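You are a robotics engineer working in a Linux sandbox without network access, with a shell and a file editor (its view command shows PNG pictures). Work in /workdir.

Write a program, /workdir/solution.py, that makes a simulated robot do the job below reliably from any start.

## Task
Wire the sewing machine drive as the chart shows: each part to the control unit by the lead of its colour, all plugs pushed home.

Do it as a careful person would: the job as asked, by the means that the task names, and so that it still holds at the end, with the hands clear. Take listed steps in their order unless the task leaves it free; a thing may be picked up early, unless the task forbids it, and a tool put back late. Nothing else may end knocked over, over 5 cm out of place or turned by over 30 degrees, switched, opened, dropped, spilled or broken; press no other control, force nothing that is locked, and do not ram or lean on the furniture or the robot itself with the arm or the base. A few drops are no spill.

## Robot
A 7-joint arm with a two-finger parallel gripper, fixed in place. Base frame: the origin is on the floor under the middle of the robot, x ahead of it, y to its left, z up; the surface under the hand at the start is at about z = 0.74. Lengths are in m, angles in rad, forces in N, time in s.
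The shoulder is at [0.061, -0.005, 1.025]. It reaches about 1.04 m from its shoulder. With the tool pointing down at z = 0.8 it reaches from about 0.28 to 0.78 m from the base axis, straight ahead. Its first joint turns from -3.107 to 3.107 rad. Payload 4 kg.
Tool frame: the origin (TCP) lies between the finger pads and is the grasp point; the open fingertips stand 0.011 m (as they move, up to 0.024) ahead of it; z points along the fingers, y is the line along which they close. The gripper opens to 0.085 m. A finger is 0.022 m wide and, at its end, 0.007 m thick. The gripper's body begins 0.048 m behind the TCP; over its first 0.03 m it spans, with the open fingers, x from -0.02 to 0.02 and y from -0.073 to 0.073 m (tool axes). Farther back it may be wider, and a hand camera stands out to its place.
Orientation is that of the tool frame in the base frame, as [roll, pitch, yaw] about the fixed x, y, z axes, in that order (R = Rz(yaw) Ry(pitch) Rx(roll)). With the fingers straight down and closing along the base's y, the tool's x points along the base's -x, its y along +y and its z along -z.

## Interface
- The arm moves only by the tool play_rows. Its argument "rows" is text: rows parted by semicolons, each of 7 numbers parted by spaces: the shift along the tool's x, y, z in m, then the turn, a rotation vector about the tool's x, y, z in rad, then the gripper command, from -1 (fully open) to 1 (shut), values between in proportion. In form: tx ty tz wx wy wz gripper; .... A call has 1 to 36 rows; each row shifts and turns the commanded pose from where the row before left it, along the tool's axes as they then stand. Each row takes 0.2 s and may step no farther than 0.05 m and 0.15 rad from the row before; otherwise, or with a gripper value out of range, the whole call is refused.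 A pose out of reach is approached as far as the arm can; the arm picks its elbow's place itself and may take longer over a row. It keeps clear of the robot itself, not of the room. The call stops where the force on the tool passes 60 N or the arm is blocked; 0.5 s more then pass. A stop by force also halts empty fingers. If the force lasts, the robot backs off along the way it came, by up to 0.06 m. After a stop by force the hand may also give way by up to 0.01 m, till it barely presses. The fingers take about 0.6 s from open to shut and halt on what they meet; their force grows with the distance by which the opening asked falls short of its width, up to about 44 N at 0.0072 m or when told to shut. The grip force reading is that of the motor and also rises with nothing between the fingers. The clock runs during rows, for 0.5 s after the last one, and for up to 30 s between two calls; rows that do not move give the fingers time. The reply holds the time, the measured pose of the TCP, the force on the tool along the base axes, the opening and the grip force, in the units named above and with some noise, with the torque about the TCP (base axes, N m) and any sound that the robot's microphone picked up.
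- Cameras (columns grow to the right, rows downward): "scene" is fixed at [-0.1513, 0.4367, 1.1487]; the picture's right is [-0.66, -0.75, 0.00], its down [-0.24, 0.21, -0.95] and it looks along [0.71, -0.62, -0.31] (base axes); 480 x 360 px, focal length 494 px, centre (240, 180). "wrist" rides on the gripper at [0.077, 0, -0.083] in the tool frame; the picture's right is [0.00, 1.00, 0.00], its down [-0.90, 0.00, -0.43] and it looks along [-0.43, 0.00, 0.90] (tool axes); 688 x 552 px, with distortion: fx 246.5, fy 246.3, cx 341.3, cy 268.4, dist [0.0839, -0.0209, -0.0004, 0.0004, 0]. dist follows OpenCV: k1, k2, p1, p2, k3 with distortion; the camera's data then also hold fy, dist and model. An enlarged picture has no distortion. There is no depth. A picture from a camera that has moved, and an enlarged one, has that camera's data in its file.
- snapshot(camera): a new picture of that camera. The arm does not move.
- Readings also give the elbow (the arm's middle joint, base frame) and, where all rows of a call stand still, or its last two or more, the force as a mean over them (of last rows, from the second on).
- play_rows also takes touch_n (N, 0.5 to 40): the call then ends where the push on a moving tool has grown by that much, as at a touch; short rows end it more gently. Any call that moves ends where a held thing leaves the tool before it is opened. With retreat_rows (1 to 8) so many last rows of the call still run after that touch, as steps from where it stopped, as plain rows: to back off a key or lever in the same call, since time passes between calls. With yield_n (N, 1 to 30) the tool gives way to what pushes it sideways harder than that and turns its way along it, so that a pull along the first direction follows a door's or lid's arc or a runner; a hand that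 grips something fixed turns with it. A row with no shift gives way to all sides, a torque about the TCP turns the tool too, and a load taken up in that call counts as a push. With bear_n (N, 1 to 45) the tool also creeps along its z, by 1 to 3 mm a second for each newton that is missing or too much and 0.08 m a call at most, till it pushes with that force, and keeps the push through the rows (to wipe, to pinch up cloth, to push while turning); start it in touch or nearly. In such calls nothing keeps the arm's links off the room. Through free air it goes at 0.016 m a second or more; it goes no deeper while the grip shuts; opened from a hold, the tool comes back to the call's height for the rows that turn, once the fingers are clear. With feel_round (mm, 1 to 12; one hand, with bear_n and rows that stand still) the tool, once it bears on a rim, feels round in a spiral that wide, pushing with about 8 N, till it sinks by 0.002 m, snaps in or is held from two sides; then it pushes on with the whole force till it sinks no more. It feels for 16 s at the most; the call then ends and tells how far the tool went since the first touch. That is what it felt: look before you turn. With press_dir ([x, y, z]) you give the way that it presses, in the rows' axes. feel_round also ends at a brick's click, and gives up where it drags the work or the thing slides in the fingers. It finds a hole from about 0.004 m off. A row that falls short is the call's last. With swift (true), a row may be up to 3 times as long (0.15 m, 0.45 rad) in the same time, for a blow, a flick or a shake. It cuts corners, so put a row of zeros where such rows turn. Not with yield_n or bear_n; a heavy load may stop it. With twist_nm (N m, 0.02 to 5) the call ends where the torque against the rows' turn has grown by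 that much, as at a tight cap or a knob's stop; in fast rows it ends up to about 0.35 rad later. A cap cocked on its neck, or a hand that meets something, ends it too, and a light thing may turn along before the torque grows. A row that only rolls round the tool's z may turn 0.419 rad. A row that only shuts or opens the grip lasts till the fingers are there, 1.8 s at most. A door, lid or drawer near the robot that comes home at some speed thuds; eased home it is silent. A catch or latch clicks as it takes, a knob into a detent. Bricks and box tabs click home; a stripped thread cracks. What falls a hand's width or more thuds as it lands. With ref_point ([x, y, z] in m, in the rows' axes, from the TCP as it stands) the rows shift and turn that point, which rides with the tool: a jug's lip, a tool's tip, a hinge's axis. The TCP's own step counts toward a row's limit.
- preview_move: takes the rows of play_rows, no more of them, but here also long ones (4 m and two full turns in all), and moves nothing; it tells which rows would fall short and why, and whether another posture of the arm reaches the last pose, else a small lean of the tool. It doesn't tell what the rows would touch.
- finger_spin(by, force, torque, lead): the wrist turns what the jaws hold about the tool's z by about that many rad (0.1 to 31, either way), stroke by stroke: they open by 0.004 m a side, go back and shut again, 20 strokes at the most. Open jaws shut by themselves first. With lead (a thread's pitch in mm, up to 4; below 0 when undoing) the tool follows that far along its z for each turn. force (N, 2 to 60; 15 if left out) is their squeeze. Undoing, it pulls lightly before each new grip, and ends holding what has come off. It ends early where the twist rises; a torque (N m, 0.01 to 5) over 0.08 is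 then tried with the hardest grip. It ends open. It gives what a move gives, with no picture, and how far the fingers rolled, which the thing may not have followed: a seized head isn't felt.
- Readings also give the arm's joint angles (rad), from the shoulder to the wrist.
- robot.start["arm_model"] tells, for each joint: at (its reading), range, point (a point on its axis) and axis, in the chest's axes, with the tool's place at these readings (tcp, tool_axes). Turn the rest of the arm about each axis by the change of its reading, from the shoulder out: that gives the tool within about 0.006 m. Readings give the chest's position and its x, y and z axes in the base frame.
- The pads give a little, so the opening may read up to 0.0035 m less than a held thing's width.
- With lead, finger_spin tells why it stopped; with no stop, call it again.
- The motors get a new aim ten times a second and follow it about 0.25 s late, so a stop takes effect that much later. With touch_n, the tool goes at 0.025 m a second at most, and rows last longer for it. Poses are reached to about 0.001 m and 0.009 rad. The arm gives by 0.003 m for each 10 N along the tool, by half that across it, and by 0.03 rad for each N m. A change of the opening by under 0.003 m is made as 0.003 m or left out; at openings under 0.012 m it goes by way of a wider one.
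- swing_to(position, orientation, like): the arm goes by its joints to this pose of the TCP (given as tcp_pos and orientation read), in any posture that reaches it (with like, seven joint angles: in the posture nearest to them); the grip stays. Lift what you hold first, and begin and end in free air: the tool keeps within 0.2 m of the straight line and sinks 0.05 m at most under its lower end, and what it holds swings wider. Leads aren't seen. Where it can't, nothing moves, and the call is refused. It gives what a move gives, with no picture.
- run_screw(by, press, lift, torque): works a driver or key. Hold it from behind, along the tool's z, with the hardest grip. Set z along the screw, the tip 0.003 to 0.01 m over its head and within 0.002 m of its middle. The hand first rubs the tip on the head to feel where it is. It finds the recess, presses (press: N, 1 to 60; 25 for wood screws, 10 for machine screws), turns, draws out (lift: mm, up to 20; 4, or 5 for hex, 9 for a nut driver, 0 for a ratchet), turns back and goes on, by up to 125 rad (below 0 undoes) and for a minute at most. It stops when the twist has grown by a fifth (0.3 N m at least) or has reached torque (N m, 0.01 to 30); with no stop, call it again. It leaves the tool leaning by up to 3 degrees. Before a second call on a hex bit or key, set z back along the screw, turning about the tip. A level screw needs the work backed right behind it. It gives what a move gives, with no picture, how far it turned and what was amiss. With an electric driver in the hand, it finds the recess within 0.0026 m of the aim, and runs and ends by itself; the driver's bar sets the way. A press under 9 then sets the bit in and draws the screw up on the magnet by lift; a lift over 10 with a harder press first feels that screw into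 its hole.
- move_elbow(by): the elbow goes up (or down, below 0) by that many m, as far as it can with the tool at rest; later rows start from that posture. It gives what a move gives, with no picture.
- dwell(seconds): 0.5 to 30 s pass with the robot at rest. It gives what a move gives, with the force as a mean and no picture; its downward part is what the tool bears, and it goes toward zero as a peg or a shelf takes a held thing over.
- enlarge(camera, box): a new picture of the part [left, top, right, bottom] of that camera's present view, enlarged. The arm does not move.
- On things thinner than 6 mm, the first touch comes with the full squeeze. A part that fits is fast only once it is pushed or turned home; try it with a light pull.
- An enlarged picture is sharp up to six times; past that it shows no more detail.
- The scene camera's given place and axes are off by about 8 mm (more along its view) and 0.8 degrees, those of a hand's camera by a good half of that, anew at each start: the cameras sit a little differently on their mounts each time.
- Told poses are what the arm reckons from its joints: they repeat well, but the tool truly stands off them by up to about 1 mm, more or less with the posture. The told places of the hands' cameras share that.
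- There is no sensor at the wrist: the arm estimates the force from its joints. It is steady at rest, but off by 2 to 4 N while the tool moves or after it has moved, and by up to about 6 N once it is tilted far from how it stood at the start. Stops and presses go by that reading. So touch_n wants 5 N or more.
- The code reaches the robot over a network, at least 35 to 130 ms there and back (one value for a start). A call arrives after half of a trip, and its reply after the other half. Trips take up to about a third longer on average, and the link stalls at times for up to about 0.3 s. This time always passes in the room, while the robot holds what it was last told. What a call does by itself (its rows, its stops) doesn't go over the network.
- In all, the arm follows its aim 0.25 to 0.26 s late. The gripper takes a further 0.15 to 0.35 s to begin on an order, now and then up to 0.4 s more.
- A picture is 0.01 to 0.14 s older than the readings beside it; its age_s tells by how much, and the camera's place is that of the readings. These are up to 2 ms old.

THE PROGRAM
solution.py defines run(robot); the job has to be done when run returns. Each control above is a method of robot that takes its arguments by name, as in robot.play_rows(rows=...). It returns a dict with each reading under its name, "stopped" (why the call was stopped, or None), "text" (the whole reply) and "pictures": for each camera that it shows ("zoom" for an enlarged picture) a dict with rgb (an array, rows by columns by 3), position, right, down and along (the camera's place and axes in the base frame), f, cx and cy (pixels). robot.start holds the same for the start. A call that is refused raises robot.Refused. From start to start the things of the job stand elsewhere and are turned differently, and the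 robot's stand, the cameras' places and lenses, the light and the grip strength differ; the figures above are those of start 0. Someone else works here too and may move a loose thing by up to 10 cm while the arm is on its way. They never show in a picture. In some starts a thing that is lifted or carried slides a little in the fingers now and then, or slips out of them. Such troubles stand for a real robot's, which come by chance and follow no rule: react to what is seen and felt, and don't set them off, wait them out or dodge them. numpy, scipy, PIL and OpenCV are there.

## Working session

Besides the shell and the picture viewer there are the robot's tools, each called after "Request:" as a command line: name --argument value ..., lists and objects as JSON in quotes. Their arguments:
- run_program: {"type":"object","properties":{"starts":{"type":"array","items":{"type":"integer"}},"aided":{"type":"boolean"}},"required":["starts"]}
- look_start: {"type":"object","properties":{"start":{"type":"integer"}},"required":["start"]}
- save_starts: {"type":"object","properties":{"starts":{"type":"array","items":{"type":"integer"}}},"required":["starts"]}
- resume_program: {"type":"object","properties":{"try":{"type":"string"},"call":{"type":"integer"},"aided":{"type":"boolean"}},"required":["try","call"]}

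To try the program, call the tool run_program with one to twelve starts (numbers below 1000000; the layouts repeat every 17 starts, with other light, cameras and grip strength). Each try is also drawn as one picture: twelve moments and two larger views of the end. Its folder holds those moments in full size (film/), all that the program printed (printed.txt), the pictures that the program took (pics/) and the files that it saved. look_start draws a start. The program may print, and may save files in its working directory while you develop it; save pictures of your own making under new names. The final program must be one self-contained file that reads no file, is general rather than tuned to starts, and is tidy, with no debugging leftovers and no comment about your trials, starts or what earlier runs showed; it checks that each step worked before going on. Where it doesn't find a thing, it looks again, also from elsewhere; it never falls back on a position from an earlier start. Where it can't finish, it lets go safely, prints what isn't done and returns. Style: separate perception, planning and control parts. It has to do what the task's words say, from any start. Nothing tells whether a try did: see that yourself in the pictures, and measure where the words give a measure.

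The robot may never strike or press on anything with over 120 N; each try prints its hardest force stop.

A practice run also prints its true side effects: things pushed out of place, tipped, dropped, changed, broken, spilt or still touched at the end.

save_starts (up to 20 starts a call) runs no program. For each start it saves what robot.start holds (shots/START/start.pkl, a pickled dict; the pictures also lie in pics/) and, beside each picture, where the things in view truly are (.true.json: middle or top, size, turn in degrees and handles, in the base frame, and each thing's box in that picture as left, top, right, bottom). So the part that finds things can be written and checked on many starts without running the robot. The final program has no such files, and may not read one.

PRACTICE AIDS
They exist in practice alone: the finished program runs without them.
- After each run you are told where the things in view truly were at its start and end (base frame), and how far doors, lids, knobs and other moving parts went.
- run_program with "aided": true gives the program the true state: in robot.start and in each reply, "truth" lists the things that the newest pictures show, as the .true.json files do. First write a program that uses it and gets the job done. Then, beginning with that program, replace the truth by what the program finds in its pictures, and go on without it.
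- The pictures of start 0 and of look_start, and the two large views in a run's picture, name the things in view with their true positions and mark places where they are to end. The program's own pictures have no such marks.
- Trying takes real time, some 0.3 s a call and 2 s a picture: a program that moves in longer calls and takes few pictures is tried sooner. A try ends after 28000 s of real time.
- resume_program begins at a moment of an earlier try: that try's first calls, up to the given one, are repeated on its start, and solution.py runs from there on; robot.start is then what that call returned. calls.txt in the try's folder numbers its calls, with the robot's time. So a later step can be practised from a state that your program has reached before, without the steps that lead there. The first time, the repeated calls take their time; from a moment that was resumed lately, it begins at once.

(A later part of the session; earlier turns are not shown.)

```bash
cd /workdir && cat src/c_plan.py
```

```text
# --------------------------------------------------------------------------------------------
# Planning: where the hand may be and where it looks from
#
# The row's frame lies on the table under the middle of the control unit's face.
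# --------------------------------------------------------------------------------------------

LEAN, MOST_TIPPING, MOST_WINDING = np.radians([15, 54, 165])
IN_HAND = Pose(np.array([-0.002, 0.0, 0.021]), tool_axes(0, LEAN).T)
PUSHING_TILTS = np.radians([(50, 0), (38, 0), (30, -14), (30, 14), (20, 0)])
CALIBRATION_VIEWS = [(0, 20, 0, 0.27), (-35, 20, 0, 0.25), (-20, 30, 15, 0.21), (0, 5, 25, 0.24),
                     (0, 33, 0, 0.22), (0, 5, -25, 0.24), (20, 30, -15, 0.21), (35, 20, 0, 0.25)]


def hand_points(opening):
    """Corners of the fingers, the gripper's body and the camera, in the tool's frame."""
    half = opening / 2
    boxes = [(-0.011, 0.011, half + 0.007, 0.024), (-0.011, 0.011, half + 0.013, 0.008),
             (-0.012, 0.012, half + 0.027, -0.02), (-0.02, 0.02, half + 0.045, -0.048),
             (-0.02, 0.02, 0.073, -0.07), (-0.055, -0.033, 0.015, -0.085), (0.069, 0.097, 0.016, -0.085),
             (-0.038, 0.038, 0.038, -0.10), (-0.04, 0.08, 0.048, -0.14), (-0.045, 0.045, 0.045, -0.22)]
    return np.array([[x, side * y, z] for back, front, y, z in boxes for x in (back, front) for side in (-1, 1)])


def room_to_devices(tool, opening, row):
    """How far the hand stays in front of the devices, whose upper parts stand back."""
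    depth, _, height = row.to_local(tool.to_parent(hand_points(opening))).T
    return np.min(np.interp(height, [0.095, 0.1, 0.15, 0.16, 0.28, 0.29], [0, 0.012, 0.012, 0.022, 0.022, 1]) - depth)


def meets_plugs(tool, opening, seated):
    """Whether the fingers or their knuckles would touch one of the plugs in the sockets."""
    spine = np.arange(-0.035, 0.02, 0.006)[:, None] * [1, 0, 0]
    x, y, z = tool.to_local(np.reshape([plug.to_parent(spine) for plug in seated], (-1, 3))).T
    reach = opening / 2 + np.interp(-z, [-0.024, -0.008, 0.02, 0.048], [0.007, 0.013, 0.027, 0.045])
    return np.any((np.abs(x) < 0.021) & (np.abs(y) < reach + 0.009) & (z < 0.033))


def viewpoint(target, axes, distance, above_fingers=0.0):
    """The tool pose that puts the target at this distance, so many rad above the picture's middle."""
    sight = CAMERA_AXES @ [0, -np.sin(above_fingers), np.cos(above_fingers)]
    return Pose(target - axes @ (CAMERA_PLACE + distance * sight), axes)


def seated_pose(socket):
    return Pose(socket.to_parent([-BODY_LENGTH / 2, 0, 0]), socket.R)


def socket_viewpoint(socket):
    """Close to the pose in which the hand will hold the plug there, so that both share their errors."""
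    return (seated_pose(socket) @ IN_HAND.inverse()).shifted(socket.R @ [-0.02, 0, 0.02])


def inserting_pose(colour, socket, held):
    """The tool pose that has the held plug home. A round tip lets the hand roll to reach a far socket."""
    rolls = [0] if colour in FLAT_TIPPED else np.radians([0, 6, -6, 12, -12, 18, -18])
    tools = [seated_pose(socket).rolled(roll) @ held.inverse() for roll in rolls]
    return min(tools, key=lambda tool: np.linalg.norm(out_of_reach(tool, 0.03)))


def pushing_pose(socket, gap, lean, roll):
    """The pose with the front corners of the fingers just behind a plug that stands out by the gap."""
    axes = tool_axes(socket.heading, lean, roll)
    return Pose(socket.to_parent([-gap - BODY_LENGTH - 0.003, 0, 0]) - axes @ [-0.011, 0, 0.021], axes)


def at_height(tool, height):
    """The pose, raised so that the tool stands at least this high above the table."""
    return tool.shifted(UP * max(0, TABLE_Z + height - tool.p[2]))


def off_table(tool, opening):
    """The pose, drawn back along the fingers until they clear the table."""
    lacking = max(0, TABLE_Z + 0.001 - tool.to_parent(hand_points(opening))[:, 2].min())
    return tool.shifted(tool.R[:, 2] * lacking / tool.R[2, 2])


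def survey_viewpoint(row, side):
    return kept_clear(viewpoint(row.to_parent([-0.17, side, 0]), tool_axes(row.heading), 0.34, 0.3), 0.03, row, 0.02)


def out_of_reach(tool, margin=0.0):
    """The level shift that would bring the wrist within the arm's reach."""
    wrist = tool.to_parent([0, 0, -HAND_LENGTH])
    outward = wrist[:2] - SHOULDER
    nearest, farthest = np.sqrt(np.maximum(np.add(WRIST_REACH, [margin, -margin]) ** 2 - (wrist[2] - SHOULDER_Z) ** 2, 0))
    radius = np.linalg.norm(outward)
    return np.append(outward * (np.clip(radius, nearest, farthest) / radius - 1), 0)


def overwound(tool):
    """Whether the wrist is so near the end of its range that the next move might have to turn it right round."""
    return abs(winding(heading_and_tilt(tool)[0], tool.p)) > MOST_WINDING


def kept_clear(tool, opening, row, margin):
    """The pose, drawn within the arm's reach and back from the devices."""
    tool = tool.shifted(out_of_reach(tool, margin))
    return tool.shifted(row.R[:, 0] * min(0, room_to_devices(tool, opening, row) - margin))


def clear_route(start, waypoints, opening, row):
    """The way through the waypoints, with a margin to all limits that narrows only at its ends."""
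    poses = [start]
    for waypoint in waypoints:
        poses += steps_between(poses[-1], waypoint, 0.03)
    margins = [min(0.02, *(0.3 * np.linalg.norm(pose.p - end.p) for end in (start, poses[-1]))) for pose in poses]
    return [kept_clear(pose, opening, row, margin) for pose, margin in zip(poses[1:-1], margins[1:])] + poses[-1:]


def close_viewpoints(thing, lean, above_fingers, opening, row):
    """Poses to look at a thing on the table from, best first: those with the hand headed like it."""
    across = np.copysign(np.pi / 2, wrap(thing.heading - row.heading))
    choices = []
    for rank, heading in enumerate((thing.heading, row.heading + across, row.heading - across, row.heading)):
        wanted = viewpoint(thing.p, tool_axes(heading, lean), 0.195, above_fingers)
        tool = kept_clear(wanted, opening, row, 0.008)
        choices.append((np.linalg.norm(tool.p - wanted.p) + 0.025 * rank + overwound(tool), tool))
    return [tool for _, tool in sorted(choices, key=lambda choice: choice[0])]


@dataclass
class Leash:
    """A cable that is fast at the anchor and spans no more than this to its tail, a point in the tool's frame."""
    anchor: np.ndarray
    tail: np.ndarray
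    span: float

    def limit(self, route):
        """The route, lowered or drawn in wherever the cable wouldn't reach."""
        span = max(self.span, np.linalg.norm((route[-1].to_parent(self.tail) - self.anchor)[:2]) + 0.004)
        leashed = []
        for tool in route:
            reach = tool.to_parent(self.tail) - self.anchor
            flat = min(np.linalg.norm(reach[:2]), span - 0.004)
            rise = min(reach[2], np.sqrt(span ** 2 - flat ** 2))
            leashed.append(tool.shifted(np.append(reach[:2] * flat / np.linalg.norm(reach[:2]), rise) - reach))
        return leashed


# --------------------------------------------------------------------------------------------
# Planning: grips, and what to do next
# --------------------------------------------------------------------------------------------

@dataclass
class Grasp:
    thing: Pose
    tool: Pose
    opening: float
    cost: float
    fit_to_insert: bool
    askew: float


def obstruction(view, colour, plug=None):
    """How much each pixel is in the fingers' way: plugs more than cables, and most what lies on this plug."""
    layer = np.max(list(view.leads.values()), 0)
    size = int(0.009 * view.focal / (view.camera.p[2] - TABLE_Z))
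    own = np.zeros(layer.shape, np.uint8)
    if plug is not None:
        tip = CORNERS * [TIP_LENGTH[colour] / 2, 0.006, 0.005] + [(BODY_LENGTH + TIP_LENGTH[colour]) / 2, 0, 0]
        for part in (*plug_surface(colour), tip):
            pixels = view.project(plug.to_parent(part * [1, 1.15, 1]))
            cv2.fillConvexPoly(own, cv2.convexHull(pixels.astype(np.int32)), 1)
    layer = layer * (1 - own)
    thick = cv2.morphologyEx(layer, cv2.MORPH_OPEN, disc(size))
    thick = cv2.dilate(thick, np.ones((size // 3, size // 3), np.uint8)) * layer
    foreign = np.max([view.leads[other] for other in HUES if other != colour], 0)
    return layer + 4 * thick, 4 * foreign * own


def grasps_at(thing, width, axes, cost, view, obstacles, row, seated, fit_to_insert=False, askew=0.0, most_rise=0.0048):
    """The grips with the fingers so turned that are deep enough and free of the devices, priced by what lies under them."""
    deepest = Pose(thing.p - axes @ IN_HAND.p, axes)
    foot = level_pose(thing.p, thing.heading)
    beside, on_top = obstacles
    for gap, surcharge in ((0.005, 0), (0.0028, 10)):
        opening = width + 2 * gap
        tool = off_table(deepest, opening)
        if (tool.p[2] - deepest.p[2] < most_rise and room_to_devices(tool, opening, row) > 0.002
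                and not meets_plugs(tool, opening, seated) and not out_of_reach(tool).any() and not overwound(tool)):
            strips = [(beside, sorted((side * (width / 2 + 0.001), side * (opening / 2 + 0.008)))) for side in (-1, 1)]
            clutter = sum(view.sample(level_grid(foot, (-0.013, 0.0135), sides, thing.p[2] - TABLE_Z), layer).sum()
                          for layer, sides in strips + [(on_top, (-width / 2, width / 2))])
            yield Grasp(thing, tool, opening, cost + surcharge + clutter, fit_to_insert, askew)


def own_roll(colour, plug):
    """How far the plug is rolled from the nearest attitude in which its socket takes it upright."""
    return wrap(plug.roll, np.pi if colour in FLAT_TIPPED else np.pi / 2)


def width_across(colour, roll):
    return BODY_WIDTH[colour] * abs(np.cos(roll)) + BODY_HEIGHT * abs(np.sin(roll))


def plug_grasps(view, colour, plug, row, seated):
    """Ways to grip the plug. Only some of them let the hand put it into a socket."""
    pitch = np.clip(-np.arcsin(plug.R[2, 0]), -0.25, 0.25)
    obstacles = obstruction(view, colour, plug)
    grasps = []
    for about, lean, roll in product((0, np.pi), (LEAN, 0), np.radians([0, -11, 11, -22, 22])):
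        axes = tool_axes(plug.heading + about, lean - pitch * np.cos(about), roll * np.cos(about))
        askew = own_roll(colour, plug.rolled(-roll))
        for shift in np.array([0, -3, -6, -9, -13, -17, 5, 10, 15]) / 1000:
            direct = about == 0 and lean == LEAN and -0.01 < shift <= 0 and (abs(askew) < 0.4 or colour not in FLAT_TIPPED)
            cost = 1500 * abs(shift) + 100 * abs(roll) + (0 if direct else 110 + 5 * about)
            spot = level_pose(plug.p + shift * plug.R[:, 0], plug.heading).rolled(roll)
            width = width_across(colour, askew)
            grasps += grasps_at(spot, width, axes, cost, view, obstacles, row, seated, direct, askew,
                                0.002 if abs(shift) > 0.014 else 0.0048)
    return grasps


def roll_in_fingers(colour, askew, width):
    """The plug's roll against the pads, which may or may not have squared it. None if the width fits neither."""
    rolls = (0, askew) if abs(askew) > 0.3 else (0,)
    return next((roll for roll in rolls if -0.002 < width - width_across(colour, roll) < 0.0012), None)


def squared(held):
    """A plug's pose in the tool's frame once the pads have centred it and lined it up, without its roll."""
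    x, _, z = IN_HAND.R.T @ held.R[:, 0]
    return Pose(held.p * [1, 0, 1], IN_HAND.R @ turn([0, -np.arctan2(z, x), 0]))


def ranked(grasps, failed):
    """Cost and grip, cheapest first. A grip costs more for each like it that has failed."""
    def cost(grasp):
        return grasp.cost + 100 * sum(np.linalg.norm(grasp.tool.p - tool.p) < 0.005
                                      and np.linalg.norm(turn_between(grasp.tool.R, tool.R)) < 0.15 for tool in failed)

    return sorted(((cost(grasp), grasp) for grasp in grasps), key=lambda item: item[0])


def righting_roll(colour, askew, width, tries):
    """How far to tip the hand so that a flat plug comes to lie flat. From its side, both ways are tried in turn."""
    if colour not in FLAT_TIPPED or abs(askew) < 0.3 or abs(width - BODY_WIDTH[colour]) < 0.0015:
        return 0.0
    if abs(askew) > 1.3 or abs(width - BODY_HEIGHT) < 0.0015:
        return MOST_TIPPING * (-1) ** (tries // 2)
    return np.clip(-askew, -MOST_TIPPING, MOST_TIPPING)


def way_out(view, plug):
    """How far to slide the plug along itself before lifting it, so that no cable rides up on it."""
    layer = np.max(list(view.leads.values()), 0)

    def crossed(along):
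        return all(view.sample(level_grid(level_pose(plug.p, plug.heading), along, sides, 0.01), layer).sum() > 8
                   for sides in ((-0.015, -0.011), (0.011, 0.015)))

    return -0.03 if crossed((0.01, 0.03)) else 0.04 if crossed((-0.045, -0.012)) else 0.0


def cable_tilts(spot):
    """The ways to hold the fingers astride a cable, and what each costs."""
    return [(tool_axes(spot.heading + about, lean), 5 * about + 100 * lean) for about in (0, np.pi) for lean in (0, LEAN, 2 * LEAN)]


def cable_hold(survey, course, along, failed):
    """A place to grip the cable, about so far along its course and headed back, and how far along it is."""
    def cost(item):
        spot, length = item
        return abs(length - along) + 0.1 * sum(np.linalg.norm((spot.p - pose.p)[:2]) < 0.03 for pose in failed)

    spots = [(spot.reversed(), index * survey.STRIDE) for index, spot in enumerate(course)
             if survey.row.to_local(spot.p)[0] > survey.edge + 0.03 and index * survey.STRIDE < CABLE_LENGTH - 0.15]
    for spot, length in sorted(spots, key=cost):
        if any(room_to_devices(Pose(spot.p + 0.023 * UP, axes), 0.018, survey.row) > 0.006 for axes, _ in cable_tilts(spot)):
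            return spot, length
    raise Setback("no free stretch of the lead is in sight")


def second_viewpoint(tool, spot, opening, row):
    """A pose beside the first, across the cable, from which its height shows."""
    sides = [kept_clear(tool.shifted(side * spot.R[:, 1]), opening, row, 0.008) for side in (0.05, -0.05)]
    return max(sides, key=lambda side: abs((side.p - tool.p) @ spot.R[:, 1]))


def cable_grasps(views, colour, around, row, seated):
    """Ways to grip the cable near a place, and in line with it. A raised cable is taken deeper in the fingers."""
    obstacles = obstruction(views[0], colour)
    grasps = []
    for spot in filter(None, (at_cable_height(views, colour, spot) for spot in cable_spots(views[0], colour, around))):
        along, across, _ = np.abs(around.to_local(spot.p))
        astray = 1000 * along + 3000 * across + 40 * abs(wrap(spot.heading - around.heading))
        spot = spot.shifted(-UP * min(0.007, spot.p[2] - TABLE_Z - CABLE_WIDTH / 2))
        for axes, cost in cable_tilts(spot):
            grasps += grasps_at(spot, CABLE_WIDTH + 0.003, axes, cost + astray, views[0], obstacles, row, seated, most_rise=0.01)
    return grasps


def free_place(survey, start, leash, trail=0.0, least_move=0.04):
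    """Where to take a plug from the start, or its cable so far ahead of it, for the plug to lie with room around it.

    A long trail comes to lie in a bow, and the rest of its lead needs room to the table's edge.
    """
    away = survey.grid - np.append(start[:2], survey.grid[0, 0, 2])
    distance = np.linalg.norm(away, axis=2) + 1e-6
    move = distance - np.interp(trail, [0, 0.1, 0.3], [0, 0.1, 0.18])
    lying = survey.grid - away * (1 - np.maximum(move, 0) / distance)[..., None]
    depth = survey.row.to_local(lying)[..., 0]
    hand_depth, hand_side, _ = np.moveaxis(survey.row.to_local(survey.grid), -1, 0)
    excesses = [(6, 0.035 - survey.room(lying)), (3, least_move - move), (3, depth + 0.1), (3, survey.edge + 0.1 - depth),
                (10, hand_depth + 0.09), (10, survey.edge + 0.04 + min(0.1, trail / 2) - hand_depth),
                (3, np.abs(hand_side) - 0.36)]
    if leash is not None:
        excesses.append((20, np.linalg.norm(survey.grid - leash.anchor, axis=2) - leash.span + (0.01 if trail else 0.05)))
    cost = move + sum(weight * np.maximum(excess, 0) for weight, excess in excesses)
    return np.append(survey.grid.reshape(-1, 3)[cost.argmin(), :2], TABLE_Z + BODY_HEIGHT / 2)


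def cable_swing(hold, place, end, trail, leash, row):
    """How far to turn a cable that is put down: a short trail points to where it comes from, a long one along the row."""
    way, along_row = end - place, row.R[:, 1]
    if trail > 0.14:
        way = along_row * ((way if leash is None else place - leash.anchor) @ along_row)
    return wrap(np.arctan2(way[1], way[0]) - hold.heading)


def plug_swing(plug, row, tipped):
    """How far to turn a plug that is put down: towards the row, or for tipping so that the hand leans along the row."""
    off, spread = (wrap(plug.heading - row.heading, np.pi), 0.4) if tipped else (wrap(plug.heading - row.heading), 1.5)
    return np.clip(off, -spread, spread) - off


def laid_at(place, thing, tool, swing):
    """The held thing's pose at the place, turned by the swing as far as the cable and the wrist allow."""
    wound = winding(heading_and_tilt(tool)[0], place)
    return level_pose(place, thing.heading + np.clip(wound + np.clip(swing, -1.2, 1.2), -MOST_WINDING, MOST_WINDING) - wound)


def covering(sockets, colour, plugs):
    """How badly this lead, once it is wired, will lie on or between these plugs."""
    first, second = (socket for key, socket in sockets.items() if key[0] == colour)
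    ends = np.array([first.to_parent([-0.038, 0, 0]), second.to_parent([-0.038, 0, 0])])
    depth = np.sqrt(CABLE_LENGTH ** 2 - np.sum((ends[1] - ends[0]) ** 2)) / 2.1
    share = np.linspace(0, 1, 60)[:, None]
    loop = (ends[0] + share * (ends[1] - ends[0]) - 4 * depth * share * (1 - share) * first.R[:, 0])[:, :2]
    loop = np.vstack([first.p[:2], loop, second.p[:2]]).astype(np.float32)
    inside = np.array([cv2.pointPolygonTest(loop, plug.p[:2].tolist(), True) for plug in plugs])
    to_sockets = np.array([np.linalg.norm((ends - plug.p)[:, :2], axis=1).min() for plug in plugs])
    return (np.sum(1 - ramp(np.abs(inside), 0.02, 0.06)) + np.sum(1 - ramp(to_sockets, 0.05, 0.09))
            + (len(set(inside > 0)) == 2) + 0.1 * np.sum(inside > 0))


def next_lead(survey, sockets, filled, tries):
    """The lead to work on: one that is half done, else the first in the order with the least tangling."""
    empty = {colour: sum(key[0] == colour and key not in filled for key in sockets) for colour in COLOURS}
    waiting = [colour for colour in COLOURS if empty[colour]]
    harm = {(early, late): covering(sockets, early, survey.plugs[late]) + 1.5 * (late in survey.over[early])
            + 6 * (empty[late] < empty[early]) + 1.5 * max(0, tries[early] - tries[late] - 3)
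            for early, late in permutations(waiting, 2)}
    order = min(permutations(waiting), key=lambda order: sum(harm[pair] for pair in combinations(order, 2)))
    log("   order", *order, {c: o for c, o in survey.over.items() if o})
    return order[0]


def next_plug(survey, sockets, empty, tries):
    """Which of a lead's empty sockets to fill next, and the plug to take for it if one is in sight.

    The inner plug goes first, unless the outer one could then be pushed off the table. The plugs
    keep their left and right, and so the cable keeps its own bend.
    """
    row = survey.row
    plugs = sorted(survey.plugs[empty[0][0]], key=lambda plug: -row.to_local(plug.p)[0])
    if not plugs:
        return empty[0], None
    if len(plugs) == 1:
        return min(empty, key=lambda key: np.linalg.norm(sockets[key].p - plugs[0].p)), plugs[0]
    plug = plugs.pop((int(row.to_local(plugs[1].p)[0] < survey.edge + 0.105) + tries // 2) % 2)
    leftward = -plug.to_local(plugs[0].p)[1]
    return max(empty, key=lambda key: leftward * row.to_local(sockets[key].p)[1]), plug
```

```bash
cd /workdir && cat src/d_arm.py src/e1_sockets.py
```

```text
# --------------------------------------------------------------------------------------------
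# Control: the arm and its camera
# --------------------------------------------------------------------------------------------

class Arm:
    """Moves the tool to poses in the base frame. Rows are reckoned from the measured pose."""

    def __init__(self, robot):
        self.robot = robot
        self.reading = robot.start
        self.opening = FULL_OPENING
        self.snaps = 0

    @property
    def pose(self):
        axes = Rotation.from_euler("xyz", self.reading["orientation"]).as_matrix()
        return Pose(np.array(self.reading["tcp_pos"], float), axes)

    @property
    def force(self):
        return np.array(self.reading.get("mean force", self.reading["ft_force"]), float)

    @property
    def width(self):
        return self.reading["grip_width"]

    def _rows(self, poses):
        rows, last = [], self.pose
        jaws = 1 - 2 * self.opening / FULL_OPENING
        for pose in poses:
            row = [*last.to_local(pose.p), *turn_between(last.R, pose.R), jaws]
            rows.append(" ".join(f"{value:.6f}" for value in row))
            last = pose
        return "; ".join(rows)

    def _path(self, waypoints, stride):
        poses = [self.pose]
        for waypoint in waypoints:
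            poses += steps_between(poses[-1], waypoint, stride)
        return poses[1:]

    def reaches(self, *waypoints):
        poses = self._path(waypoints, 0.045)
        keep = np.unique(np.linspace(0, len(poses) - 1, 12).round().astype(int))
        return "would fall short" not in self.robot.preview_move(rows=self._rows([poses[i] for i in keep]))

    def move(self, *waypoints, stride=0.04, rest=0, **options):
        """Goes through the waypoints. Returns why it stopped early, or None."""
        poses = self._path(waypoints, stride)
        poses += poses[-1:] * rest
        for first in range(0, len(poses), 36):
            part = poses[first:first + 36]
            self.reading = self.robot.play_rows(rows=self._rows(part), **options)
            self.snaps += "snap" in self.reading["text"].partition("heard:")[2].split("\n")[0]
            reason = self.reading["stopped"] or ("out of reach" in self.reading["text"] and "out of reach")
            if reason:
                log("     stop:", reason[:70], ";", "" if "as was asked" in reason and "touch_n" in options and options["touch_n"] < 9 else (self.reading["joint angles"], self.reading["tcp_pos"], self.reading["orientation"], self.reading["ft_force"], self.width))
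                return reason
        return None

    def arrive(self, tool):
        """A short, gentle move that is repeated until the tool stands just there."""
        for _ in range(3):
            reason = self.move(tool, stride=0.01, rest=1, touch_n=12)
            if reason or np.linalg.norm(self.pose.p - tool.p) < 0.0005:
                break
        return reason

    def feel_in(self, way):
        """Bears on what lies this way and feels round for a hole."""
        self.move(self.pose, rest=2, bear_n=12, press_dir=(way @ self.pose.R).tolist(), feel_round=4)

    def push(self, way, unloaded, most_force, most_travel):
        """Pushes step by step up to the force, or until the wrist gives way, and eases off. Returns the last force.

        Each step also takes back what the load has bent the tool off its line. Once a snap is
        heard, a little more force than it took is enough.
        """
        start, snaps, asked, forces, travels = self.pose, self.snaps, np.zeros(6), [0, 0], [0, 0]
        while forces[-1] < most_force and travels[-1] < most_travel and len(forces) < 24:
            stride = 0.004 if forces[-1] < 30 else 0.0028
            aim = start.p + (travels[-1] + stride) * way + 0.2 * stride * ramp(forces[-1], 10, 20) * UP
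            step = np.append(aim - self.pose.p, 0.8 * self.pose.R @ turn_between(self.pose.R, start.R))
            asked += step
            if self.move(Pose(self.pose.p + step[:3], turn(step[3:]) @ self.pose.R), rest=2):
                return forces[-1]
            if self.snaps > snaps:
                most_force, snaps = min(most_force, max(forces) + 14), np.inf
            forces.append(-(self.force - unloaded) @ way)
            travels.append((self.pose.p - start.p) @ way)
            if forces[-1] > 15 and forces[-1] - forces[-3] < 2.5 and travels[-1] - travels[-3] < 0.0012:
                break
        log("       push", *["%.1f:%.0f" % (t * 1000, f) for t, f in zip(travels[2:], forces[2:])], "/", ((self.pose.p - start.p) * 1000).round(1)[2], self.reading["joint angles"])
        self.move(Pose(self.pose.p + travels[-1] * way - asked[:3], turn(-asked[3:]) @ self.pose.R), stride=0.01, rest=1)
        return forces[-1]

    def set_opening(self, opening):
        self.opening = opening
        self.reading = self.robot.play_rows(rows=self._rows([self.pose]))

    def _swing(self, joints):
        start = self.robot.start
        model = start["arm_model"]
        pose = Pose(np.array(model["tcp"]), np.array(model["tool_axes"]).T)
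        for point, axis, at, angle in reversed(list(zip(model["point"], model["axis"], model["at"], joints))):
            rotation = turn(np.array(axis) * (angle - at))
            pose = Pose(point + rotation @ (pose.p - point), rotation @ pose.R)
        pose = Pose(np.array(start["chest position"]), np.array(start["chest axes"]).T) @ pose
        self.reading = self.robot.swing_to(
            position=pose.p.tolist(), orientation=Rotation.from_matrix(pose.R).as_euler("xyz").tolist(),
            like=[float(angle) for angle in joints])

    @property
    def cramped(self):
        """Whether the wrist has turned over or the elbow has wandered, so that reach is lost."""
        joints = self.reading["joint angles"]
        return joints[5] > 0 or joints[2] < -1.35

    def take_posture(self, bearing):
        """Takes the posture whose last joint is mid-range while the tool heads away from the robot.

        The wrist is turned over while it is straight, high above the table.
        """
        self.move(Pose(np.append(self.pose.p[:2], max(self.pose.p[2], 1.05)), self.pose.R),
                  Pose(np.append(SHOULDER, 1.09) + 0.36 * direction(bearing), self.pose.R))
        joints = self.reading["joint angles"]
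        posture = [-bearing - 0.48, 0.27, -1.14, 1.57, -2.9, -1.46, -0.26]
        if joints[5] > 0:
            self._swing([*joints[:5], 0.1, joints[6]])
            self._swing([*posture[:5], -0.1, posture[6]])
        self._swing(posture)


class Eye:
    """Takes enlarged pictures with the hand's camera."""

    def __init__(self, arm):
        self.arm = arm
        self.mount = np.zeros(6)

    def enlarge(self, box):
        reply = self.arm.robot.enlarge(camera="wrist", box=[int(round(edge)) for edge in box])
        return View(reply["pictures"]["zoom"], self.mount)

    def look_at(self, points):
        """A picture that is just large enough to show the points."""
        lens = self.arm.robot.start["pictures"]["wrist"]
        local = (self.arm.pose @ Pose(CAMERA_PLACE, CAMERA_AXES).nudged(self.mount)).to_local(points)
        flat = local[:, :2] / np.maximum(local[:, 2:], 0.02)
        radius = np.minimum((flat ** 2).sum(1, keepdims=True), 2.5)
        pixels = flat * (1 + 0.0839 * radius - 0.0209 * radius ** 2) * lens["f"] + [lens["cx"], lens["cy"]]
        size = np.array(lens["rgb"].shape[1::-1])
        low, high = np.clip(pixels.min(0), 0, size), np.clip(pixels.max(0), 0, size)
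        half = size / 2 * np.clip(np.max((high - low) / size), 1 / 6, 1)
        middle = np.clip((low + high) / 2, half, size - half)
        return self.enlarge([*(middle - half), *(middle + half)])


# --------------------------------------------------------------------------------------------
# The job
# --------------------------------------------------------------------------------------------

def box_corners(pose, half):
    return pose.to_parent(CORNERS * half)


def find_row(arm, eye):
    """Calibrates the camera on the control unit. Returns the row's frame and the unit's sockets."""
    for bearing in (0.2, -0.4, 0.8, -1.0, 1.4, 0.0, 0.5):
        arm.move(Pose(np.append(arm.pose.p[:2], 1.06), arm.pose.R),
                 Pose(np.append(SHOULDER, 1.06) + 0.38 * direction(bearing), tool_axes(bearing, 0.42)), rest=1)
        face = find_control_unit([eye.enlarge([0, 40, 400, 360]), eye.enlarge([288, 40, 688, 360])])
        if face is None:
            continue
        views = []
        for heading, lean, roll, distance in CALIBRATION_VIEWS:
            axes = tool_axes(face.heading + np.radians(heading), np.radians(lean), np.radians(roll))
            tool = viewpoint(face.p, axes, distance, 0.05)
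            if arm.reaches(tool) and not arm.move(tool, rest=2):
                views.append(eye.look_at(box_corners(face, [0, 0.125, 0.035])))
        result = calibrate(views, face)
        if result:
            eye.mount, sockets = result
            middle = np.mean([socket.p for socket in sockets.values()], 0)
            return level_pose([*middle[:2], TABLE_Z], sockets["red"].heading), sockets
    raise Setback("the control unit wasn't found")


def find_parts(arm, eye, row):
    """The rough poses of the parts' sockets, left and right of the control unit."""
    parts = {}
    for distance, sides in ((0.3, (0.26, -0.27)), (0.24, (-0.4, -0.2, 0.2, 0.4, 0.55, -0.55))):
        for side in sides:
            face = Pose(row.to_parent([0, side, SOCKET_HEIGHT]), row.R)
            tool = viewpoint(face.p, tool_axes(row.heading, np.radians(20)), distance, 0.1)
            if len(parts) == len(COLOURS) or not arm.reaches(tool) or arm.move(tool, rest=1):
                continue
            for colour, label in scan_face(eye.look_at(box_corners(face, [0, 0.19, 0.03])), face, 0.17):
                if abs(row.to_local(label.p)[1]) > 0.12:
                    parts.setdefault(colour, label)
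    return parts


def measure_sockets(arm, eye, row, rough):
    """Looks at each socket from close by, one after another along the row."""
    exact = {}
    for key, socket in sorted(rough.items(), key=lambda item: row.to_local(item[1].p)[1]):
        for shift in ([0, 0, 0], [-0.02, 0, 0.03], [-0.04, 0, 0.01]):
            arm.move(socket_viewpoint(socket).shifted(row.R @ shift), rest=3)
            found = measure_socket(eye.look_at(box_corners(socket, [0, 0.03, 0.028])), socket, key[0])
            if found is not None:
                exact[key] = found
                break
    return exact


def find_sockets(arm, eye):
    """The row's frame and the sockets of all leads that have both, by colour and end."""
    row, unit = find_row(arm, eye)
    sockets = {}
    for _ in range(3):
        ends = {"unit": unit, "part": find_parts(arm, eye, row)}
        rough = {(colour, end): socket for end in ends for colour, socket in ends[end].items()}
        sockets |= measure_sockets(arm, eye, row, {key: rough[key] for key in rough if key not in sockets})
        if len(sockets) == 2 * len(COLOURS):
            break
    return row, {key: sockets[key] for key in sockets if all((key[0], end) in sockets for end in ends)}
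```

```bash
cd /workdir && cat src/e2_job.py; cat dev/hook.py; cat build.sh
```

```text
class Wiring:
    """Fills the sockets one by one."""

    MOST_STEPS = 50

    def __init__(self, arm, eye, row, sockets):
        self.arm, self.eye, self.row, self.sockets = arm, eye, row, sockets
        self.filled = {}
        self.home = {}
        self.tries = dict.fromkeys(COLOURS, 0)
        self.failed_grips = []
        self.doubted = set()
        self.table = None
        self.held = None
        self.leash = None

    @property
    def seated(self):
        return [seated_pose(socket) for socket in self.filled.values()]

    def anchor(self, colour):
        """The plug of this lead that is in its socket, if any."""
        return next((seated_pose(socket) for key, socket in self.filled.items() if key[0] == colour), None)

    def before(self, key, distance):
        """The tool pose that has the held plug so far before its place in the socket, and a little higher."""
        socket = self.sockets[key]
        tool = inserting_pose(key[0], socket, self.held).shifted(socket.R @ [-distance, 0, 0.015])
        return tool.shifted(out_of_reach(tool, 0.01))

    # ---- moves

    def travel(self, tool, height=0.11, rest=1, by_feel=False):
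        """Goes up, across and down, without drawing a leash taut."""
        start = self.arm.pose
        route = clear_route(start, [at_height(start, height), at_height(tool, height), tool], self.arm.width, self.row)
        if self.leash:
            route = self.leash.limit(route)
        reason = self.arm.move(*route, rest=rest, **({"touch_n": 14} if by_feel or self.leash else {}))
        if reason:
            raise Setback(reason)

    def haul(self, tool, high, low, by_feel=True):
        """Takes the held thing high over the other leads. If its cable snags, it is drawn along low instead."""
        try:
            self.travel(tool, high, by_feel=by_feel)
        except Setback:
            log("   low carry")
            self.arm.move(at_height(self.arm.pose.shifted(-0.06 * UP), 0.06))
            self.travel(tool, low, by_feel=True)

    def release(self, opening):
        """Opens and draws the fingers out along themselves, wider once they are up, so that no cable comes along.

        Tipped fingers first slide out level from under the plug, so that it falls flat.
        """
        arm = self.arm
        arm.set_opening(opening)
        self.held = self.leash = None
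        if abs(arm.pose.R[2, 1]) > 0.55:
            arm.move(arm.pose.shifted(-0.025 * arm.pose.R[:, 2] * [1, 1, 0]), stride=0.003, touch_n=10)
        arm.move(arm.pose.shifted(-0.015 * arm.pose.R[:, 2]), stride=0.008)
        arm.opening = 0.03
        arm.move(kept_clear(arm.pose.shifted(-0.05 * arm.pose.R[:, 2]), arm.opening, self.row, 0.002), stride=0.0125)

    # ---- looking

    def survey(self):
        sides = [-0.3, 0.0, 0.3]
        if self.row.to_local(self.arm.pose.p)[1] > 0:
            sides.reverse()
        views = []
        for side in sides:
            self.travel(survey_viewpoint(self.row, side), 0.2)
            views.append(self.eye.enlarge([150, 0, 538, 311]))
        self.table = Survey(views, self.row, self.filled)
        log("survey t=%.0f" % self.arm.reading["clock"], *[c[0] + str([(*(self.row.to_local(p.p)[:2] * 1000).round().astype(int).tolist(), round(np.degrees(wrap(p.heading - self.row.heading)))) for p in v]).replace(" ", "") for c, v in self.table.plugs.items() if v], self.arm.reading["joint angles"])
        keep(self.table)

    def look_at(self, thing, lean, above_fingers, half):
        for tool in close_viewpoints(thing, lean, above_fingers, self.arm.width, self.row):
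            if self.arm.reaches(at_height(tool, 0.11), tool):
                self.travel(tool, rest=2)
                return self.eye.look_at(box_corners(thing, half))
        raise Setback("no place to look from")

    def look_at_plug(self, colour, plug):
        """The plug's full pose, or None if it doesn't show well, and a view of it from straight above."""
        above = self.look_at(plug, 0, 0.44, [0.05, 0.04, 0.005])
        found = plug_near(above, colour, plug, self.seated)
        if found is None:
            log("   unseen")
            return None, above
        plug = fit_plug([above], colour, found, [0.01, 0.01, 0.0005, 0.05, 0.05, 0.3])[0]
        plug = level_pose(plug.p, plug.heading)
        aslant = self.look_at(plug, LEAN, 0.05, [0.045, 0.035, 0.005])
        return measure_plug([above, aslant], colour, plug, self.seated), above

    def look_at_cable(self, spot):
        """A view of the place from straight above, and one from beside that."""
        above = self.look_at(spot, 0, 0.44, [0.055, 0.055, 0.005])
        self.travel(second_viewpoint(self.arm.pose, spot, self.arm.width, self.row), rest=2)
        return above, self.eye.look_at(box_corners(spot.shifted(0.025 * UP), [0.045, 0.045, 0.025]))

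    def gap_at(self, key):
        plug = seated_pose(self.sockets[key])
        tool = viewpoint(plug.p, tool_axes(plug.heading, 0.15), 0.19, 0.05)
        self.travel(kept_clear(tool, self.arm.width, self.row, 0.008), 0.1, rest=2)
        return measure_gap(self.eye.look_at(box_corners(plug, [0.035, 0.025, 0.01])), key[0], self.sockets[key])

    def look_in_hand(self, key, roll):
        """Brings what is known of the held plug up to date, from two looks on the last stretch to the socket."""
        looks = []
        for distance in (0.12, 0.06):
            self.travel(self.before(key, distance), 0, rest=2, by_feel=True)
            view = self.eye.look_at(box_corners(self.arm.pose @ self.held, [0.031, 0.012, 0.008]))
            looks.append((view, self.arm.pose))
        held = measure_held_plug(looks, key[0], self.held, roll)
        if held is None:
            raise Setback("the plug isn't in the fingers as it should be")
        self.held = held

    # ---- handling

    def choose(self, grasps, most_cost):
        """The best grip that the arm can reach, or None. One like a grip that has failed counts for less."""
        for cost, grasp in ranked(grasps, self.failed_grips)[:40]:
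            if cost < most_cost and self.arm.reaches(at_height(grasp.tool, 0.09), grasp.tool):
                return grasp
        return None

    def grip(self, grasp, fits):
        """Comes down by feel and shuts the fingers, whose opening then has to fit."""
        arm = self.arm
        self.failed_grips.append(grasp.tool)
        arm.opening = grasp.opening
        self.travel(grasp.tool.shifted(-0.025 * grasp.tool.R[:, 2]), 0.09)
        arm.arrive(grasp.tool.shifted(-0.02 * grasp.tool.R[:, 2]))
        unloaded = arm.force
        if arm.move(grasp.tool, stride=0.005, rest=1, touch_n=8):
            arm.move(arm.pose.shifted(UP * (0.001 + 0.0003 * max(0, arm.force[2] - unloaded[2]))), rest=1)
        log("   grasp cost %.0f direct %s open %.0f" % (grasp.cost, grasp.fit_to_insert, grasp.opening * 1000), "tilt", np.degrees(heading_and_tilt(grasp.tool)[1]).round(), "down", (arm.force - unloaded).round(), ((arm.pose.p - grasp.tool.p) * 1000).round(1))
        if arm.pose.p[2] > grasp.tool.p[2] + 0.0065:
            raise Setback("something is in the fingers' way")
        arm.set_opening(0.0)
        log("   width %.1f" % (arm.width * 1000))
        if not fits(arm.width):
            raise Setback(f"the fingers closed to {arm.width * 1000:.1f} mm")
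        self.failed_grips.pop()

    def take_up(self, colour, thing, behind, trail):
        """Notes the pose of what is held, the point so far behind it where the cable leaves, and how much cable trails."""
        anchor = self.anchor(colour)
        self.held = thing
        if anchor is not None:
            self.leash = Leash(anchor.to_parent([-0.045, 0, 0]), thing.to_parent([-behind, 0, 0]), CABLE_SPAN + 0.045 - behind - trail)

    def slide_out(self, view, plug):
        """Frees the gripped plug from a cable that lies across it."""
        slide = way_out(view, plug)
        if slide:
            log("   slide", slide)
            tool = self.arm.pose.shifted(slide * direction(plug.heading) + 0.004 * UP)
            self.arm.move(kept_clear(tool, self.arm.width, self.row, 0.002), stride=0.005, touch_n=8)

    def put_down(self, place, height=0.09):
        """Lays what the hand holds at the place, or as near to it as the cable comes."""
        arm = self.arm
        opening = arm.width + 0.008
        tool = kept_clear(off_table(place @ self.held.inverse(), opening), opening, self.row, 0.008)
        log("   put down at", (self.row.to_local(place.p) * 1000).round(), round(np.degrees(wrap(place.heading - self.row.heading))), "roll %.0f" % np.degrees(place.roll))
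        try:
            self.haul(tool.shifted(UP * 0.025), height, 0.05)
        except Setback:
            below = Pose(np.append(arm.pose.p[:2], tool.p[2]), arm.pose.R)
            tool = kept_clear(off_table(below, opening), opening, self.row, 0.008)
        arm.move(tool, stride=0.005, touch_n=6)
        self.release(opening)

    def lay_aside(self, roll=0.0, least_move=0.04):
        """Lays the held plug in a free place near by, with the hand tipped by the roll."""
        plug = self.arm.pose @ self.held
        place = free_place(self.table, plug.p, self.leash, least_move=least_move)
        self.put_down(laid_at(place, plug, self.arm.pose, plug_swing(plug, self.row, abs(roll) > 0.5)).rolled(roll))

    def carry(self, key):
        """Takes the plug to its socket, high unless its cable runs under a wired lead."""
        tool = self.before(key, 0.12)
        if any(self.anchor(other) for other in self.table.over[key[0]]):
            log("   low carry")
            self.travel(tool, 0.12, by_feel=True)
        else:
            self.haul(tool, 0.3 if self.leash else 0.2, 0.12, by_feel=False)

    def insert(self, key):
        """Puts the plug into its socket, feeling round if it meets the rim, and pushes it in."""
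        arm, socket, tip = self.arm, self.sockets[key], TIP_LENGTH[key[0]]
        goal, way = inserting_pose(key[0], socket, self.held), socket.R[:, 0]

        def entered():
            return (arm.pose.p - goal.p) @ way > 0.003 - tip

        def report(name):
            log("     " + name, ((arm.pose.p - goal.p) @ socket.R * 1000).round(1), ((arm.force - unloaded) @ socket.R).round(), "SNAP" * (arm.snaps - snaps))

        self.travel(goal.shifted(-(tip + 0.015) * way), 0, by_feel=True)
        reason = arm.arrive(goal.shifted(-(tip + 0.003) * way))
        if reason:
            raise Setback(reason)
        unloaded, snaps = arm.force, arm.snaps
        arm.move(goal.shifted(-0.002 * way), stride=0.002, rest=2, touch_n=8)
        report("touch")
        if not entered():
            arm.feel_in(way)
            report("feel")
        if not entered():
            self.doubted.add(key)
            arm.move(arm.pose.shifted(-0.035 * way), stride=0.01)
            raise Setback("the plug didn't find its socket")
        self.filled[key] = socket
        arm.push(way, unloaded, 37, (goal.p - arm.pose.p) @ way + 0.005)
        report("pushed")
        self.release(arm.width + 0.011)

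    def push_from_behind(self, key, tool, gap):
        """Shuts the fingers on the cone, so that they bear on the back of the plug, and pushes. Returns the force."""
        arm, force = self.arm, 0.0
        arm.opening = 0.02
        self.travel(tool.shifted(-0.025 * tool.R[:, 2]), 0.1)
        if not arm.arrive(tool):
            unloaded, snaps = arm.force, arm.snaps
            arm.set_opening(0.0)
            if 0.005 < arm.width < 0.011:
                force = arm.push(self.sockets[key].R[:, 0], unloaded, 48, gap + 0.008)
            log("     behind", arm.width, ((arm.pose.p - tool.p) @ self.sockets[key].R * 1000).round(1), ((arm.force - unloaded) @ self.sockets[key].R).round(), "SNAP" * (arm.snaps - snaps))
        self.release(0.02)
        return force

    # ---- the job

    def secure(self, key):
        """Looks whether the plug is home. If not, pushes with the hand leaning, where the wrist is stronger.

        A plug that droops seems to stand out a little, so more is allowed once it has borne the full force.
        """
        allowed = max(HOME_GAP, self.home.pop(key, 0) + 0.0004)
        gap = self.gap_at(key)
        for lean, roll in PUSHING_TILTS:
            if gap is None or gap < allowed:
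                break
            tool = pushing_pose(self.sockets[key], gap, lean, roll)
            if not out_of_reach(tool).any() and self.arm.reaches(at_height(tool, 0.1), tool):
                allowed = 2 * HOME_GAP if self.push_from_behind(key, tool, gap) > 44 else allowed + 0.0002
                gap = self.gap_at(key)
        log("   RESULT", key, gap and round(gap * 1000, 1))
        if gap is None:
            del self.filled[key]
            raise Setback("the plug isn't in its socket")
        if gap < allowed:
            self.home[key] = gap

    def fetch(self, colour, plug):
        """Draws a plug that can't be gripped, or doesn't show, into the open by its cable."""
        arm, table = self.arm, self.table
        if plug is None:
            course, beyond = table.loose_end(colour, self.anchor(colour))
        else:
            course, beyond = table.trace(colour, cable_start(plug)), BODY_LENGTH / 2 + CONE_LENGTH
        hold, behind = cable_hold(table, course, 0.065 + 0.025 * (self.tries[colour] % 4) - beyond, self.failed_grips)
        grasp = self.choose(cable_grasps(self.look_at_cable(hold), colour, hold, self.row, self.seated), 280)
        if grasp is None:
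            self.failed_grips.append(hold)
            raise Setback("no way to grip the cable")
        trail, end = behind + beyond, (plug or course[0]).p
        log("   cable trail %.3f beyond %.3f height %.3f" % (trail, beyond, grasp.thing.p[2] - TABLE_Z))
        self.grip(grasp, lambda width: 0.0002 < width < 0.007)
        self.take_up(colour, arm.pose.inverse() @ grasp.thing, 0.0, trail)
        place = free_place(table, end, self.leash, trail)
        swing = cable_swing(grasp.thing, place, end, trail, self.leash, self.row)
        self.put_down(laid_at(place, grasp.thing, arm.pose, swing), min(trail + 0.03, 0.25))

    def fill(self, key, rough):
        """Fills the socket, or at least brings its plug to where it can be taken."""
        arm, colour = self.arm, key[0]
        plug, view = self.look_at_plug(colour, rough) if rough else (None, None)
        grasp = plug and self.choose(plug_grasps(view, colour, plug, self.row, self.seated), 220)
        if grasp is None:
            self.fetch(colour, rough if plug or self.tries[colour] % 3 else None)
            return
        widest = max(BODY_WIDTH[colour], width_across(colour, grasp.askew)) + 0.0015
        self.grip(grasp, lambda width: 0.005 < width < widest)
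        roll = roll_in_fingers(colour, grasp.askew, arm.width) if grasp.fit_to_insert else None
        ready = roll is not None and not (roll and colour in FLAT_TIPPED)
        held = arm.pose.inverse() @ (plug if ready else Pose(plug.p, grasp.thing.R))
        self.take_up(colour, squared(held) if ready else held, 0.045, 0.0)
        self.slide_out(view, plug)
        if not ready:
            self.lay_aside(righting_roll(colour, grasp.askew, arm.width, self.tries[colour]))
            return
        self.carry(key)
        self.look_in_hand(key, roll)
        self.insert(key)
        self.tries[colour] = 0
        self.secure(key)

    def let_go(self):
        """Puts down whatever the hand still holds and lifts it clear."""
        if self.held is not None and self.arm.width > 0.003:
            self.lay_aside(least_move=0)
        else:
            self.release(min(self.arm.width + 0.01, 0.03))

    def step(self):
        """Looks at the table and takes the next plug."""
        self.sockets |= measure_sockets(self.arm, self.eye, self.row, {key: self.sockets[key] for key in self.doubted})
        self.doubted.clear()
        self.survey()
        if self.arm.cramped:
            log("   POSTURE")
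            self.arm.take_posture(azimuth(self.row.p))
        colour = next_lead(self.table, self.sockets, self.filled, self.tries)
        empty = [key for key in self.sockets if key[0] == colour and key not in self.filled]
        key, plug = next_plug(self.table, self.sockets, empty, self.tries[colour])
        log("STEP", key)
        self.tries[colour] += 1
        self.fill(key, plug)

    def run(self):
        """Works until a last look at all the plugs finds them home, or the steps are used up."""
        inspections = 0
        for _ in range(self.MOST_STEPS):
            try:
                if len(self.filled) < len(self.sockets):
                    self.step()
                    continue
                for key in sorted(self.filled, key=lambda key: self.row.to_local(self.sockets[key].p)[1]):
                    self.secure(key)
                inspections += 1
                if len(self.home) == len(self.sockets) or inspections == 3:
                    break
            except (Setback, ValueError, IndexError, self.arm.robot.Refused) as setback:
                log("   SETBACK", setback, "" if isinstance(setback, Setback) else traceback.format_exc())
                self.let_go()
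                if "out of reach" in str(setback):
                    self.arm.take_posture(azimuth(self.row.p))
        with suppress(Setback):
            self.travel(survey_viewpoint(self.row, 0.0), 0.2)


def run(robot):
    arm = Arm(robot)
    eye = Eye(arm)
    home = {}
    try:
        arm.take_posture(0.2)
        row, sockets = find_sockets(arm, eye)
        pickle.dump((eye.mount,(row.p,row.R),{k:(v.p,v.R) for k,v in sockets.items()}),open('row.pkl','wb'))
        log("mount", eye.mount, len(sockets), "sockets")
        wiring = Wiring(arm, eye, row, sockets)
        home = wiring.home
        arm.set_opening(0.03)
        wiring.run()
        wiring.survey()
    except (Setback, robot.Refused) as trouble:
        print(f"Stopped: {trouble}")
    missing = [f"{colour} at the {end}" for colour in COLOURS for end in ("unit", "part") if (colour, end) not in home]
    print("Not home: " + ", ".join(missing) if missing else "All ten plugs are home.")


import builtins, pickle, time, traceback
_log = open("log.txt", "w", buffering=1)
def log(*a):
    np.set_printoptions(suppress=True, linewidth=220, precision=4)
    builtins.print(*a, file=_log)
_n = [0, 0]
def keep(s):
    im = np.where(s.bare[..., None], np.uint8([60, 80, 100]), np.uint8([0, 0, 0]))
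    for c, k in dict(white=(255, 255, 255), green=(0, 200, 0), blue=(255, 120, 40), yellow=(0, 230, 230), red=(40, 40, 255)).items():
        im[s.leads[c]] = k
    for ps in s.plugs.values():
        for p in ps:
            q = [((s.row.to_local(p.to_parent([x, 0, 0]))[:2] - [s.DEPTHS[0], s.SIDES[0]]) * 1000)[::-1].astype(int).tolist() for x in (-0.01, 0.035)]
            cv2.arrowedLine(im, q[0], q[1], (255, 0, 255), 2)
    cv2.imwrite("map%02d.png" % _n[0], im[::-1, ::-1]); log("   map", _n[0]); _n[0] += 1
_enlarge = Eye.enlarge
_joints = open("joints.txt", "w", buffering=1)
def _enl(self, box):
    builtins.print(_n[1], *self.arm.reading["joint angles"], file=_joints)
    log("      [pic %d]" % _n[1]); _n[1] += 1
    return _enlarge(self, box)
Eye.enlarge = _enl
#!/bin/bash
# build.sh [extra files appended for practice]
cd /workdir; cat src/[a-z]*.py "$@" > solution.py; python -m py_compile solution.py
```

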